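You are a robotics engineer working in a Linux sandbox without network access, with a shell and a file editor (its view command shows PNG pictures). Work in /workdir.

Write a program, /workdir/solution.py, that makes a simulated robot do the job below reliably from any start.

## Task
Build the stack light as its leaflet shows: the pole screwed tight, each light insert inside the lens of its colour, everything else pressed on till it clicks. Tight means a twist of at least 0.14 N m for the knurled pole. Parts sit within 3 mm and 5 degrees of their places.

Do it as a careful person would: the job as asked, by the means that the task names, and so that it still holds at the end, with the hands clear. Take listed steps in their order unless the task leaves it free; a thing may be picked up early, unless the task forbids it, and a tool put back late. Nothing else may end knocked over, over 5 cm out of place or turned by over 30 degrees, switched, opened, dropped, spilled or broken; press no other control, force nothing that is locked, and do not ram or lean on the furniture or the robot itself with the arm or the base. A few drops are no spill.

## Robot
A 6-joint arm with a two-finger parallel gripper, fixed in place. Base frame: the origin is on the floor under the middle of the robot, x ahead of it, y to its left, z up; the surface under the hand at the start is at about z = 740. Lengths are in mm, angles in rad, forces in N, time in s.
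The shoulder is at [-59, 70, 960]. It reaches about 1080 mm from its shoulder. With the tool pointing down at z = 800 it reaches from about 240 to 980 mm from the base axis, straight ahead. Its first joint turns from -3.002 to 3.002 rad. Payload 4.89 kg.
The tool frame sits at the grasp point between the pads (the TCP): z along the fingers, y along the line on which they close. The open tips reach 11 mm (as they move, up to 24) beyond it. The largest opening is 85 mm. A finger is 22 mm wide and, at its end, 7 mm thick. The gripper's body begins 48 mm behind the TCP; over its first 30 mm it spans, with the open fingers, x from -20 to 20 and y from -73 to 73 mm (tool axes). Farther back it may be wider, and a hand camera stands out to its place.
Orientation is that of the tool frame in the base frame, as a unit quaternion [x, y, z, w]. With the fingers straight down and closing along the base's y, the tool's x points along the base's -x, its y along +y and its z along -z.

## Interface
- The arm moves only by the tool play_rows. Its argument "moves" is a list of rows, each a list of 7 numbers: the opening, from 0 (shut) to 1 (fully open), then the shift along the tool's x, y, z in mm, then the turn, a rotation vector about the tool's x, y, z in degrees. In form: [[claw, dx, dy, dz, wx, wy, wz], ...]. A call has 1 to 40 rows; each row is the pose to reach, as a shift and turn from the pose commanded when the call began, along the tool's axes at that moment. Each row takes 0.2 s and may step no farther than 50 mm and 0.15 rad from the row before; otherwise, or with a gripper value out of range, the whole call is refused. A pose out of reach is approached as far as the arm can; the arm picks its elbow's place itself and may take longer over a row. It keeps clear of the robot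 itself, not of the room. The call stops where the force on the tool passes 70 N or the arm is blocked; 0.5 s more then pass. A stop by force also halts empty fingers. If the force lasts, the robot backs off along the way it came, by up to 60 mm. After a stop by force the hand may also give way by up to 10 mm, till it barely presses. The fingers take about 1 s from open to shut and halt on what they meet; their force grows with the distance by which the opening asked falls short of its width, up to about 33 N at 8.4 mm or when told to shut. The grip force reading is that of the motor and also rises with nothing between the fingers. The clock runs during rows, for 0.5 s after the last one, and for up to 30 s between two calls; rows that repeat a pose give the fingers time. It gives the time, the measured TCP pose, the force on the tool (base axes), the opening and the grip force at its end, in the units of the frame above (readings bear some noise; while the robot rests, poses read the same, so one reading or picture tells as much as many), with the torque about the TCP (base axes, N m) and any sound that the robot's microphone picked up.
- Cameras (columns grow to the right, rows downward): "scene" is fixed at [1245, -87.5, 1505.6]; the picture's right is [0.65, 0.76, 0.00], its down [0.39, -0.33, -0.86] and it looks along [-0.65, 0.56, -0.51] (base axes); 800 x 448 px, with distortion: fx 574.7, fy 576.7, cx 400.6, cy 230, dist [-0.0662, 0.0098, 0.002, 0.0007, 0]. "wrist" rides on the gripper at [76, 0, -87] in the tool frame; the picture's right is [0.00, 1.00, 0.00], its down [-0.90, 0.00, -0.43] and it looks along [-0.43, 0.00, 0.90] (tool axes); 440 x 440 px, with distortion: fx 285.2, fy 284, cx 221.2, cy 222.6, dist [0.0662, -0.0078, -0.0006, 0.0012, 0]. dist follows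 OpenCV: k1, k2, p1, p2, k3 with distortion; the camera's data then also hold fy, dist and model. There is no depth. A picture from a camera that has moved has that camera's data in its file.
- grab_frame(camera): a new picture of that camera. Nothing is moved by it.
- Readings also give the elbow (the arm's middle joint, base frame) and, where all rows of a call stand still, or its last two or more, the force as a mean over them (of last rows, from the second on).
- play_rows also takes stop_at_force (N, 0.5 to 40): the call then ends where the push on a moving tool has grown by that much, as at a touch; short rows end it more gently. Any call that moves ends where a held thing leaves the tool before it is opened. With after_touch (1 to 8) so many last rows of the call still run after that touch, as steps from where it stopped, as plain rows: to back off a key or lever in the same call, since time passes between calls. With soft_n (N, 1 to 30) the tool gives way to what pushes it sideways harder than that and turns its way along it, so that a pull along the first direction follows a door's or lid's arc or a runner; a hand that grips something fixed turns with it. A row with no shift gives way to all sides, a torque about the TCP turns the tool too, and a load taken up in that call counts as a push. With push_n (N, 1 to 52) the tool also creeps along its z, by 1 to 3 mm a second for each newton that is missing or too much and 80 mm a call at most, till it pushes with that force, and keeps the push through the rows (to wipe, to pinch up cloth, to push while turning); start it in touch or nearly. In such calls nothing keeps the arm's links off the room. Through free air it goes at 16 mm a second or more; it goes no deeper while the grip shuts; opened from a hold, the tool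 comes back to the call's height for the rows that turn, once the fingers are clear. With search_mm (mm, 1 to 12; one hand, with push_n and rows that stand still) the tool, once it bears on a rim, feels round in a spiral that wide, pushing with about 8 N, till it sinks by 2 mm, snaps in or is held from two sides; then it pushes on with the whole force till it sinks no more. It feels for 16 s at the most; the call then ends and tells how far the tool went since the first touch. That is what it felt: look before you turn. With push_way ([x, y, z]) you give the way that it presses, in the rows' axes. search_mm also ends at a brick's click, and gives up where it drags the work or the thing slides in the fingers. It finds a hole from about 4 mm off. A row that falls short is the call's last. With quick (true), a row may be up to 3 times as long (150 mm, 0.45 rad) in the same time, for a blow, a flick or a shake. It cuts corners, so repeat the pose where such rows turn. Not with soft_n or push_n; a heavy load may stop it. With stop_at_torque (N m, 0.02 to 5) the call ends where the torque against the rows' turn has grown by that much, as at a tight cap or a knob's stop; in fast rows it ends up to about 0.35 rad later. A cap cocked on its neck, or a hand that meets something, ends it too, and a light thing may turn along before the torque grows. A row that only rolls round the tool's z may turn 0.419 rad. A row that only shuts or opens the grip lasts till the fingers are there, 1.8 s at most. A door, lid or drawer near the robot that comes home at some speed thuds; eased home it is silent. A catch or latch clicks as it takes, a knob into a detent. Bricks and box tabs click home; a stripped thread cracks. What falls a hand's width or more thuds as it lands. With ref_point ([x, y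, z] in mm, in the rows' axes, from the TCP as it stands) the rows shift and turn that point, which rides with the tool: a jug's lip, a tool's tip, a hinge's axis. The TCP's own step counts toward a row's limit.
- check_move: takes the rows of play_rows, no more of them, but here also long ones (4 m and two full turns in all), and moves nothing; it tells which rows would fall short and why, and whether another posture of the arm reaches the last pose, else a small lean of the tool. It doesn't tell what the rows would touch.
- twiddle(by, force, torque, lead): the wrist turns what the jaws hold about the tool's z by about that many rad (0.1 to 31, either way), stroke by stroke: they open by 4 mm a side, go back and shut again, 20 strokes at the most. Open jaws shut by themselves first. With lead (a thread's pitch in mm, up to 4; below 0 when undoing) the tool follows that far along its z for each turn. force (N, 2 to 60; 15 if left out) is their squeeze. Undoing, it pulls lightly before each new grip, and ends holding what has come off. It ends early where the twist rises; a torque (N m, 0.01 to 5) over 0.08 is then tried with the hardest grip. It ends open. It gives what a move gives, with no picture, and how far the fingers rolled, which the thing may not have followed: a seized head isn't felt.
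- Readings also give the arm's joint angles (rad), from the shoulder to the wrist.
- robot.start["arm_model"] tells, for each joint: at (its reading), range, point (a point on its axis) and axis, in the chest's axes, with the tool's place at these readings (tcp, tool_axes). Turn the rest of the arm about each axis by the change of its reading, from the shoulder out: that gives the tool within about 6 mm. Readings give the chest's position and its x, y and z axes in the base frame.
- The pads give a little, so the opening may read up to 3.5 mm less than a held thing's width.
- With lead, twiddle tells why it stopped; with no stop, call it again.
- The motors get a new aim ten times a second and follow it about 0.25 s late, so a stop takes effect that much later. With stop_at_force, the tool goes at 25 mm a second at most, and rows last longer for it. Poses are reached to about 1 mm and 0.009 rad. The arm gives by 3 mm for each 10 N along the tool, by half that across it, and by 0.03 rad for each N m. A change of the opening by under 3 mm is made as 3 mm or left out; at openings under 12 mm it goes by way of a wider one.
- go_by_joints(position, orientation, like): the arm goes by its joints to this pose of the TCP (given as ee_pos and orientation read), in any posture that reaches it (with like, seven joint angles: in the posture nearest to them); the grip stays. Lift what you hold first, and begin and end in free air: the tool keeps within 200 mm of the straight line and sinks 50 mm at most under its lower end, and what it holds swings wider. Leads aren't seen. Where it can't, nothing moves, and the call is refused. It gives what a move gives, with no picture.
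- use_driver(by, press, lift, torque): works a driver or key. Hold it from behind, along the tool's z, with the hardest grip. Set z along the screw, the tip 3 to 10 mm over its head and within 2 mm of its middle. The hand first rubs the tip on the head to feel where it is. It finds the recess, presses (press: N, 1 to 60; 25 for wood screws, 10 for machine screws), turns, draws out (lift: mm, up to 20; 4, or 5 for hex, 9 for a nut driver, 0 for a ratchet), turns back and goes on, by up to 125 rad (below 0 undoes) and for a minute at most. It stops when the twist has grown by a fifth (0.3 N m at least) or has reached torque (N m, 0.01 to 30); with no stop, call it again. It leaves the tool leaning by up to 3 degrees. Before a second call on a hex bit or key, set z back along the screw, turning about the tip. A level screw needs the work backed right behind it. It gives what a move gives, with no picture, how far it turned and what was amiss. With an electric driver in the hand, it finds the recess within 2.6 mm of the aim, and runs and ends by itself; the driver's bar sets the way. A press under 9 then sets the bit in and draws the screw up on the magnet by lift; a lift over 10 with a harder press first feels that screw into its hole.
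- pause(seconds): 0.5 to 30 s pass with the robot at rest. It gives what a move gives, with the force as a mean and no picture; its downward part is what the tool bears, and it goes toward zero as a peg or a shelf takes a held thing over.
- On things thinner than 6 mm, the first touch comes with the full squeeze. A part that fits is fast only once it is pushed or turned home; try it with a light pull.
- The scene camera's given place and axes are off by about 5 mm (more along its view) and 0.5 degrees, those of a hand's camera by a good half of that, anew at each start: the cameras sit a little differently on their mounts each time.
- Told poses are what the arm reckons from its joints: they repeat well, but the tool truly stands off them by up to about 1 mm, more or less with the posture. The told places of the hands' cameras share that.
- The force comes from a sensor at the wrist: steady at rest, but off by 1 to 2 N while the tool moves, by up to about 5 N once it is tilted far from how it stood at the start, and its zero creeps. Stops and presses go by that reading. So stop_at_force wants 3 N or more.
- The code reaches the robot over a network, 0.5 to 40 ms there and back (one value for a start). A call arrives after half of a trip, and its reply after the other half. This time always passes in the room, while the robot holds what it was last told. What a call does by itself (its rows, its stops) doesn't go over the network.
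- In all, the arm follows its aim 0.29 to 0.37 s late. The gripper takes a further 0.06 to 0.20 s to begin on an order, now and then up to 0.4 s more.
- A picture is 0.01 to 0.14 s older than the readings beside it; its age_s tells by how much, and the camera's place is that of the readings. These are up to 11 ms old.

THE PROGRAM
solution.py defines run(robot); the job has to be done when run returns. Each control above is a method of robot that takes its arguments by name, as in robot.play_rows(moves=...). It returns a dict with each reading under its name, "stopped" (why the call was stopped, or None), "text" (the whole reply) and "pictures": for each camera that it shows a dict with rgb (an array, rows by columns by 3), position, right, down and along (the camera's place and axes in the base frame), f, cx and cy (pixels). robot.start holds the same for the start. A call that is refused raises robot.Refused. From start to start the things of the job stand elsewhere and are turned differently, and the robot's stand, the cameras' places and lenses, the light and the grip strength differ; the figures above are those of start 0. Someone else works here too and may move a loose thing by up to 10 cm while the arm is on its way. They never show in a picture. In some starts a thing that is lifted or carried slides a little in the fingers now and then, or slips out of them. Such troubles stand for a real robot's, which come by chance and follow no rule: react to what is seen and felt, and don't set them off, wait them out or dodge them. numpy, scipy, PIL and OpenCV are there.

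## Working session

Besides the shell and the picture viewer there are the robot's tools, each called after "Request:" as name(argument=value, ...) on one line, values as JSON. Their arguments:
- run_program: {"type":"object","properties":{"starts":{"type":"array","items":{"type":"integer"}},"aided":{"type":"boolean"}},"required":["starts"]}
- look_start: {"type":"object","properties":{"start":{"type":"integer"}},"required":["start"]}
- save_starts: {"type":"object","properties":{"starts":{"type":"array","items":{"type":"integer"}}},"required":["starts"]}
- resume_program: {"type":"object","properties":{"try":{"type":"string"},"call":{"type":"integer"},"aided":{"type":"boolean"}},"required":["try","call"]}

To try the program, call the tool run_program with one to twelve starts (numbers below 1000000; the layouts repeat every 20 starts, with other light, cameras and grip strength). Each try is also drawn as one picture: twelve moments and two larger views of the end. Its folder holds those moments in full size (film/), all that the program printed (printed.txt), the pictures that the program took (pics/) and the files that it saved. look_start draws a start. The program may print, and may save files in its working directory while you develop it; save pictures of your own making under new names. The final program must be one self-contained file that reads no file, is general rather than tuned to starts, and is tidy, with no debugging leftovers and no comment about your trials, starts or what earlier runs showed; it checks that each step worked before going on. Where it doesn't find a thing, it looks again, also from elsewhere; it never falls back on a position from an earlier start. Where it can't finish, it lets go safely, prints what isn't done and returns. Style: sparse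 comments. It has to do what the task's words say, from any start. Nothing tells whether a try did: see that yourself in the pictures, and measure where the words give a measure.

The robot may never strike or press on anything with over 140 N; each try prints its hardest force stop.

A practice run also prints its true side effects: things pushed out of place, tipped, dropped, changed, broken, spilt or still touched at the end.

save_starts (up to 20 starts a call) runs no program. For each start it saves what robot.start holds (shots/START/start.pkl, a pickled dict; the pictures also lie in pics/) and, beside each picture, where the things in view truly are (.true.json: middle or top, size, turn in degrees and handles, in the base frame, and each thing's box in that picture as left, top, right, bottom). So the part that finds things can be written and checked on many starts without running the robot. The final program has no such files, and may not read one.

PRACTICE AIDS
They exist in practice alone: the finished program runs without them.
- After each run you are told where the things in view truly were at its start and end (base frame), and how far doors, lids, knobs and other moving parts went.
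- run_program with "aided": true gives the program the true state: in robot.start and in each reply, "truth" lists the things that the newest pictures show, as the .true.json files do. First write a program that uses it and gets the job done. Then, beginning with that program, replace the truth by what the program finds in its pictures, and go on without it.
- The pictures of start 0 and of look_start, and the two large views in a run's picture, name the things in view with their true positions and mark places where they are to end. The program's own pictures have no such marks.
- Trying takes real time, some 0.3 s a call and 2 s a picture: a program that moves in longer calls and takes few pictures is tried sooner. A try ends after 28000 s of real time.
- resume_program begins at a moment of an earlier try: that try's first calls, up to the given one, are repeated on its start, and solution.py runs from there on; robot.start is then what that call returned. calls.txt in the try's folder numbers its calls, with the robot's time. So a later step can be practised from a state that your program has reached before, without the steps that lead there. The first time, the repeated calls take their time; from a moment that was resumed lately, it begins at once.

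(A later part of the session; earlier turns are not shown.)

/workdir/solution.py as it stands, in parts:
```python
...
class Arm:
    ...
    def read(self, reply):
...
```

Request:
run_program(starts=[148,149,150,151,152,153,154,155])

```text
start 148: the program ran to its end; ended at 766 s after 378 calls; force stops 0; side effects: none; picture: runs/036_start148/film.png
truly, at the start (base frame, mm): knurled pole middle [455.0, 552.0, 754.0], turned -30.0 degrees; black terminal base middle [40.0, 787.0, 761.0], turned -111.0 degrees; green light insert middle [359.0, 544.0, 749.0], turned -175.0 degrees; green lens middle [533.0, 800.0, 766.0], turned -86.0 degrees; orange light insert middle [363.0, 788.0, 749.0], turned -57.0 degrees; orange lens middle [461.0, 764.0, 766.0], turned 137.0 degrees; red light insert middle [263.0, 712.0, 749.0], turned 89.0 degrees; red lens middle [287.0, 823.0, 766.0], turned 60.0 degrees; black top cover middle [180.0, 742.0, 748.0], turned -144.0 degrees
truly, at the end (base frame, mm): knurled pole middle [370.0, 675.0, 788.0], turned 10.0 degrees; black terminal base middle [370.0, 675.0, 825.0], turned -141.0 degrees; green lens middle [370.0, 675.0, 862.0], turned -132.0 degrees; orange lens middle [370.0, 675.0, 904.0], turned 136.0 degrees; red lens middle [370.0, 675.0, 946.0], turned 46.0 degrees; black top cover middle [370.0, 675.0, 971.0], turned -158.0 degrees

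start 149: the program ran to its end; ended at 716 s after 360 calls; force stops 0; side effects: none; picture: runs/036_start149/film.png
truly, at the start (base frame, mm): knurled pole middle [505.0, 646.0, 754.0], turned 171.0 degrees; black terminal base middle [295.0, 485.0, 761.0], turned -24.0 degrees; green light insert middle [405.0, 731.0, 749.0], turned -139.0 degrees; green lens middle [385.0, 432.0, 766.0], turned 27.0 degrees; orange light insert middle [709.0, 471.0, 749.0], turned -141.0 degrees; orange lens middle [606.0, 516.0, 766.0], turned -22.0 degrees; red light insert middle [794.0, 379.0, 749.0], turned 108.0 degrees; red lens middle [365.0, 531.0, 766.0], turned 17.0 degrees; black top cover middle [241.0, 594.0, 748.0], turned -122.0 degrees
truly, at the end (base frame, mm): knurled pole middle [491.0, 534.0, 788.0], turned 155.0 degrees; black terminal base middle [491.0, 534.0, 825.0], turned -39.0 degrees; green lens middle [491.0, 534.0, 862.0], turned 27.0 degrees; orange lens middle [491.0, 534.0, 904.0], turned -23.0 degrees; red lens middle [491.0, 534.0, 947.0], turned 3.0 degrees; black top cover middle [491.0, 534.0, 971.0], turned -137.0 degrees

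start 150: the program ran to its end; ended at 797 s after 385 calls; force stops 0; side effects: none; picture: runs/036_start150/film.png
truly, at the start (base frame, mm): knurled pole middle [456.0, 578.0, 754.0], turned 164.0 degrees; black terminal base middle [209.0, 664.0, 761.0], turned 145.0 degrees; green light insert middle [197.0, 775.0, 749.0], turned 170.0 degrees; green lens middle [262.0, 754.0, 766.0], turned 68.0 degrees; orange light insert middle [406.0, 497.0, 749.0], turned 143.0 degrees; orange lens middle [436.0, 824.0, 766.0], turned 174.0 degrees; red light insert middle [494.0, 749.0, 749.0], turned 5.0 degrees; red lens middle [448.0, 692.0, 766.0], turned 151.0 degrees; black top cover middle [64.0, 709.0, 748.0], turned 164.0 degrees; black thumb nut middle [-38.0, 645.0, 747.0], turned -90.0 degrees; brass cup holder middle [-100.0, 615.0, 763.0], turned -90.0 degrees; brass cup holder middle [-100.0, 670.0, 763.0], turned -90.0 degrees; brass cup holder middle [-160.0, 615.0, 763.0], turned -90.0 degrees; red suction cup middle [-90.0, 725.0, 755.0], turned -90.0 degrees; brass cup holder middle [-160.0, 670.0, 763.0], turned -90.0 degrees; red suction cup middle [-155.0, 725.0, 755.0], turned -90.0 degrees
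truly, at the end (base frame, mm): knurled pole middle [320.0, 675.0, 788.0], turned -161.0 degrees; black terminal base middle [320.0, 675.0, 825.0], turned 131.0 degrees; green lens middle [320.0, 675.0, 862.0], turned 68.0 degrees; orange lens middle [320.0, 675.0, 904.0], turned 129.0 degrees; red lens middle [320.0, 675.0, 947.0], turned 151.0 degrees; black top cover middle [320.0, 675.0, 971.0], turned 149.0 degrees

start 151: the program ran to its end; ended at 776 s after 390 calls; force stops 0; side effects: none; picture: runs/036_start151/film.png
truly, at the start (base frame, mm): knurled pole middle [722.0, -628.0, 754.0], turned -77.0 degrees; black terminal base middle [563.0, -114.0, 761.0], turned 165.0 degrees; green light insert middle [359.0, -71.0, 749.0], turned 19.0 degrees; green lens middle [559.0, -416.0, 766.0], turned -131.0 degrees; orange light insert middle [675.0, -338.0, 749.0], turned -60.0 degrees; orange lens middle [708.0, -132.0, 766.0], turned 17.0 degrees; red light insert middle [649.0, -164.0, 749.0], turned -82.0 degrees; red lens middle [659.0, -540.0, 766.0], turned 60.0 degrees; black top cover middle [605.0, -37.0, 748.0], turned 18.0 degrees
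truly, at the end (base frame, mm): knurled pole middle [575.0, -320.0, 788.0], turned -114.0 degrees; black terminal base middle [575.0, -320.0, 825.0], turned 150.0 degrees; green lens middle [575.0, -320.0, 862.0], turned -131.0 degrees; orange lens middle [575.0, -320.0, 904.0], turned -18.0 degrees; red lens middle [575.0, -320.0, 946.0], turned 60.0 degrees; black top cover middle [575.0, -320.0, 971.0], turned -12.0 degrees
Trying again: the fingers did not get the orange lens.

start 152: the program ran to its end; ended at 741 s after 362 calls; force stops 0; side effects: none; picture: runs/036_start152/film.png
truly, at the start (base frame, mm): knurled pole middle [380.0, 538.0, 754.0], turned 16.0 degrees; black terminal base middle [388.0, 694.0, 761.0], turned 157.0 degrees; green light insert middle [217.0, 884.0, 749.0], turned 140.0 degrees; green lens middle [605.0, 633.0, 766.0], turned -91.0 degrees; orange light insert middle [592.0, 550.0, 749.0], turned -146.0 degrees; orange lens middle [212.0, 673.0, 766.0], turned 110.0 degrees; red light insert middle [345.0, 619.0, 749.0], turned -111.0 degrees; red lens middle [587.0, 725.0, 766.0], turned -91.0 degrees; black top cover middle [303.0, 500.0, 748.0], turned -100.0 degrees; brass cup holder middle [50.0, 615.0, 763.0], turned -90.0 degrees; brass cup holder middle [-10.0, 615.0, 763.0], turned -90.0 degrees; black thumb nut middle [112.0, 645.0, 747.0], turned -90.0 degrees; brass cup holder middle [50.0, 670.0, 763.0], turned -90.0 degrees; brass cup holder middle [-10.0, 670.0, 763.0], turned -90.0 degrees; red suction cup middle [60.0, 725.0, 755.0], turned -90.0 degrees; red suction cup middle [-5.0, 725.0, 755.0], turned -90.0 degrees
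truly, at the end (base frame, mm): knurled pole middle [470.0, 675.0, 788.0], turned -7.0 degrees; black terminal base middle [470.0, 675.0, 825.0], turned 158.0 degrees; green lens middle [470.0, 675.0, 862.0], turned -76.0 degrees; orange lens middle [470.0, 675.0, 904.0], turned 94.0 degrees; red lens middle [470.0, 675.0, 946.0], turned -92.0 degrees; black top cover middle [470.0, 675.0, 971.0], turned -99.0 degrees
Trying again: there is no clear way.

start 153: the program ran to its end; ended at 806 s after 407 calls; force stops 0; side effects: none; picture: runs/036_start153/film.png
truly, at the start (base frame, mm): knurled pole middle [401.0, 824.0, 754.0], turned -93.0 degrees; black terminal base middle [171.0, 789.0, 761.0], turned -125.0 degrees; green light insert middle [259.0, 739.0, 749.0], turned 160.0 degrees; green lens middle [480.0, 647.0, 766.0], turned -145.0 degrees; orange light insert middle [501.0, 828.0, 749.0], turned 12.0 degrees; orange lens middle [62.0, 921.0, 766.0], turned 143.0 degrees; red light insert middle [137.0, 546.0, 749.0], turned -76.0 degrees; red lens middle [653.0, 751.0, 766.0], turned 28.0 degrees; black top cover middle [303.0, 608.0, 748.0], turned -91.0 degrees; brass cup holder middle [-110.0, 665.0, 763.0], turned -90.0 degrees; brass cup holder middle [-50.0, 665.0, 763.0], turned -90.0 degrees; brass cup holder middle [-110.0, 720.0, 763.0], turned -90.0 degrees; brass cup holder middle [-50.0, 720.0, 763.0], turned -90.0 degrees; black thumb nut middle [12.0, 695.0, 747.0], turned -90.0 degrees; red suction cup middle [-105.0, 775.0, 755.0], turned -90.0 degrees; red suction cup middle [-40.0, 775.0, 755.0], turned -90.0 degrees
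truly, at the end (base frame, mm): knurled pole middle [370.0, 725.0, 788.0], turned -16.0 degrees; black terminal base middle [370.0, 725.0, 825.0], turned -140.0 degrees; green lens middle [370.0, 725.0, 862.0], turned -131.0 degrees; orange lens middle [370.0, 725.0, 904.0], turned 112.0 degrees; red lens middle [370.0, 725.0, 946.0], turned 43.0 degrees; black top cover middle [370.0, 725.0, 971.0], turned -91.0 degrees

start 154: the program ran to its end; ended at 859 s after 445 calls; force stops 0; side effects: none; picture: runs/036_start154/film.png
truly, at the start (base frame, mm): knurled pole middle [223.0, 596.0, 754.0], turned 79.0 degrees; black terminal base middle [354.0, 761.0, 761.0], turned -87.0 degrees; green light insert middle [283.0, 822.0, 749.0], turned -148.0 degrees; green lens middle [506.0, 733.0, 766.0], turned -175.0 degrees; orange light insert middle [376.0, 576.0, 749.0], turned 129.0 degrees; orange lens middle [39.0, 733.0, 766.0], turned 40.0 degrees; red light insert middle [85.0, 662.0, 749.0], turned -26.0 degrees; red lens middle [621.0, 691.0, 766.0], turned 30.0 degrees; black top cover middle [191.0, 715.0, 748.0], turned -147.0 degrees
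truly, at the end (base frame, mm): knurled pole middle [320.0, 675.0, 788.0], turned 2.0 degrees; black terminal base middle [320.0, 675.0, 825.0], turned -87.0 degrees; green lens middle [320.0, 675.0, 862.0], turned -160.0 degrees; orange lens middle [320.0, 675.0, 904.0], turned 8.0 degrees; red lens middle [320.0, 675.0, 947.0], turned -19.0 degrees; black top cover middle [320.0, 675.0, 971.0], turned -162.0 degrees
Trying again: the knurled pole slipped out of the fingers.
Trying again: the green light insert slipped out of the fingers.
Trying again: the green light insert slipped out of the fingers.
Trying again: the red lens slipped out of the fingers.

start 155: the program ran to its end; ended at 678 s after 344 calls; force stops 0; side effects: none; picture: runs/036_start155/film.png
truly, at the start (base frame, mm): knurled pole middle [442.0, 526.0, 754.0], turned -150.0 degrees; black terminal base middle [37.0, 499.0, 761.0], turned 155.0 degrees; green light insert middle [347.0, 447.0, 749.0], turned 146.0 degrees; green lens middle [413.0, 625.0, 766.0], turned 119.0 degrees; orange light insert middle [167.0, 498.0, 749.0], turned -42.0 degrees; orange lens middle [117.0, 580.0, 766.0], turned -9.0 degrees; red light insert middle [232.0, 664.0, 749.0], turned 107.0 degrees; red lens middle [549.0, 711.0, 766.0], turned -100.0 degrees; black top cover middle [50.0, 696.0, 748.0], turned -37.0 degrees; black thumb nut middle [-88.0, 545.0, 747.0], turned -90.0 degrees; brass cup holder middle [-150.0, 515.0, 763.0], turned -90.0 degrees; brass cup holder middle [-150.0, 570.0, 763.0], turned -90.0 degrees; brass cup holder middle [-210.0, 515.0, 763.0], turned -90.0 degrees; red suction cup middle [-140.0, 625.0, 755.0], turned -90.0 degrees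; brass cup holder middle [-210.0, 570.0, 763.0], turned -90.0 degrees; red suction cup middle [-205.0, 625.0, 755.0], turned -90.0 degrees
truly, at the end (base frame, mm): knurled pole middle [270.0, 575.0, 788.0], turned -159.0 degrees; black terminal base middle [270.0, 575.0, 825.0], turned 140.0 degrees; green lens middle [270.0, 575.0, 862.0], turned 119.0 degrees; orange lens middle [270.0, 575.0, 904.0], turned -24.0 degrees; red lens middle [270.0, 575.0, 946.0], turned -85.0 degrees; black top cover middle [270.0, 575.0, 971.0], turned -52.0 degrees
```

View /workdir/runs/035_start136/film.png

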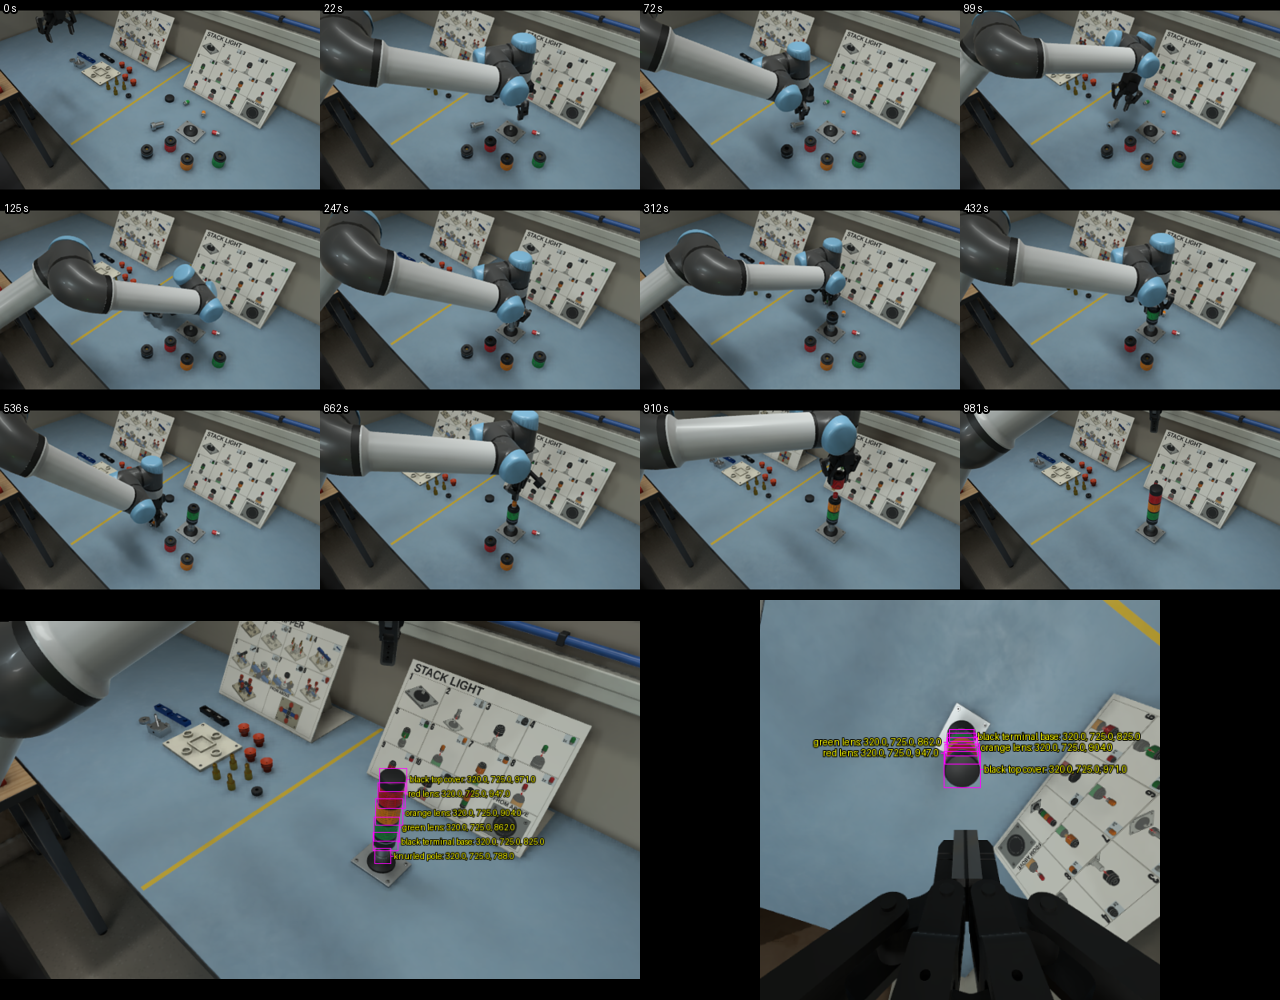

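```bash
cd /workdir && cmp solution.py dev/final_v3.py && echo "identical to tested build" && python3 -c "import ast;ast.parse(open('solution.py').read());print('parses')" && wc -l solution.py && (grep -nE "open\(|pickle|truth|imwrite|np\.load|np\.save" solution.py || echo "no file access or truth use")
```

```text
identical to tested build
parses
1763 solution.py
no file access or truth use
```

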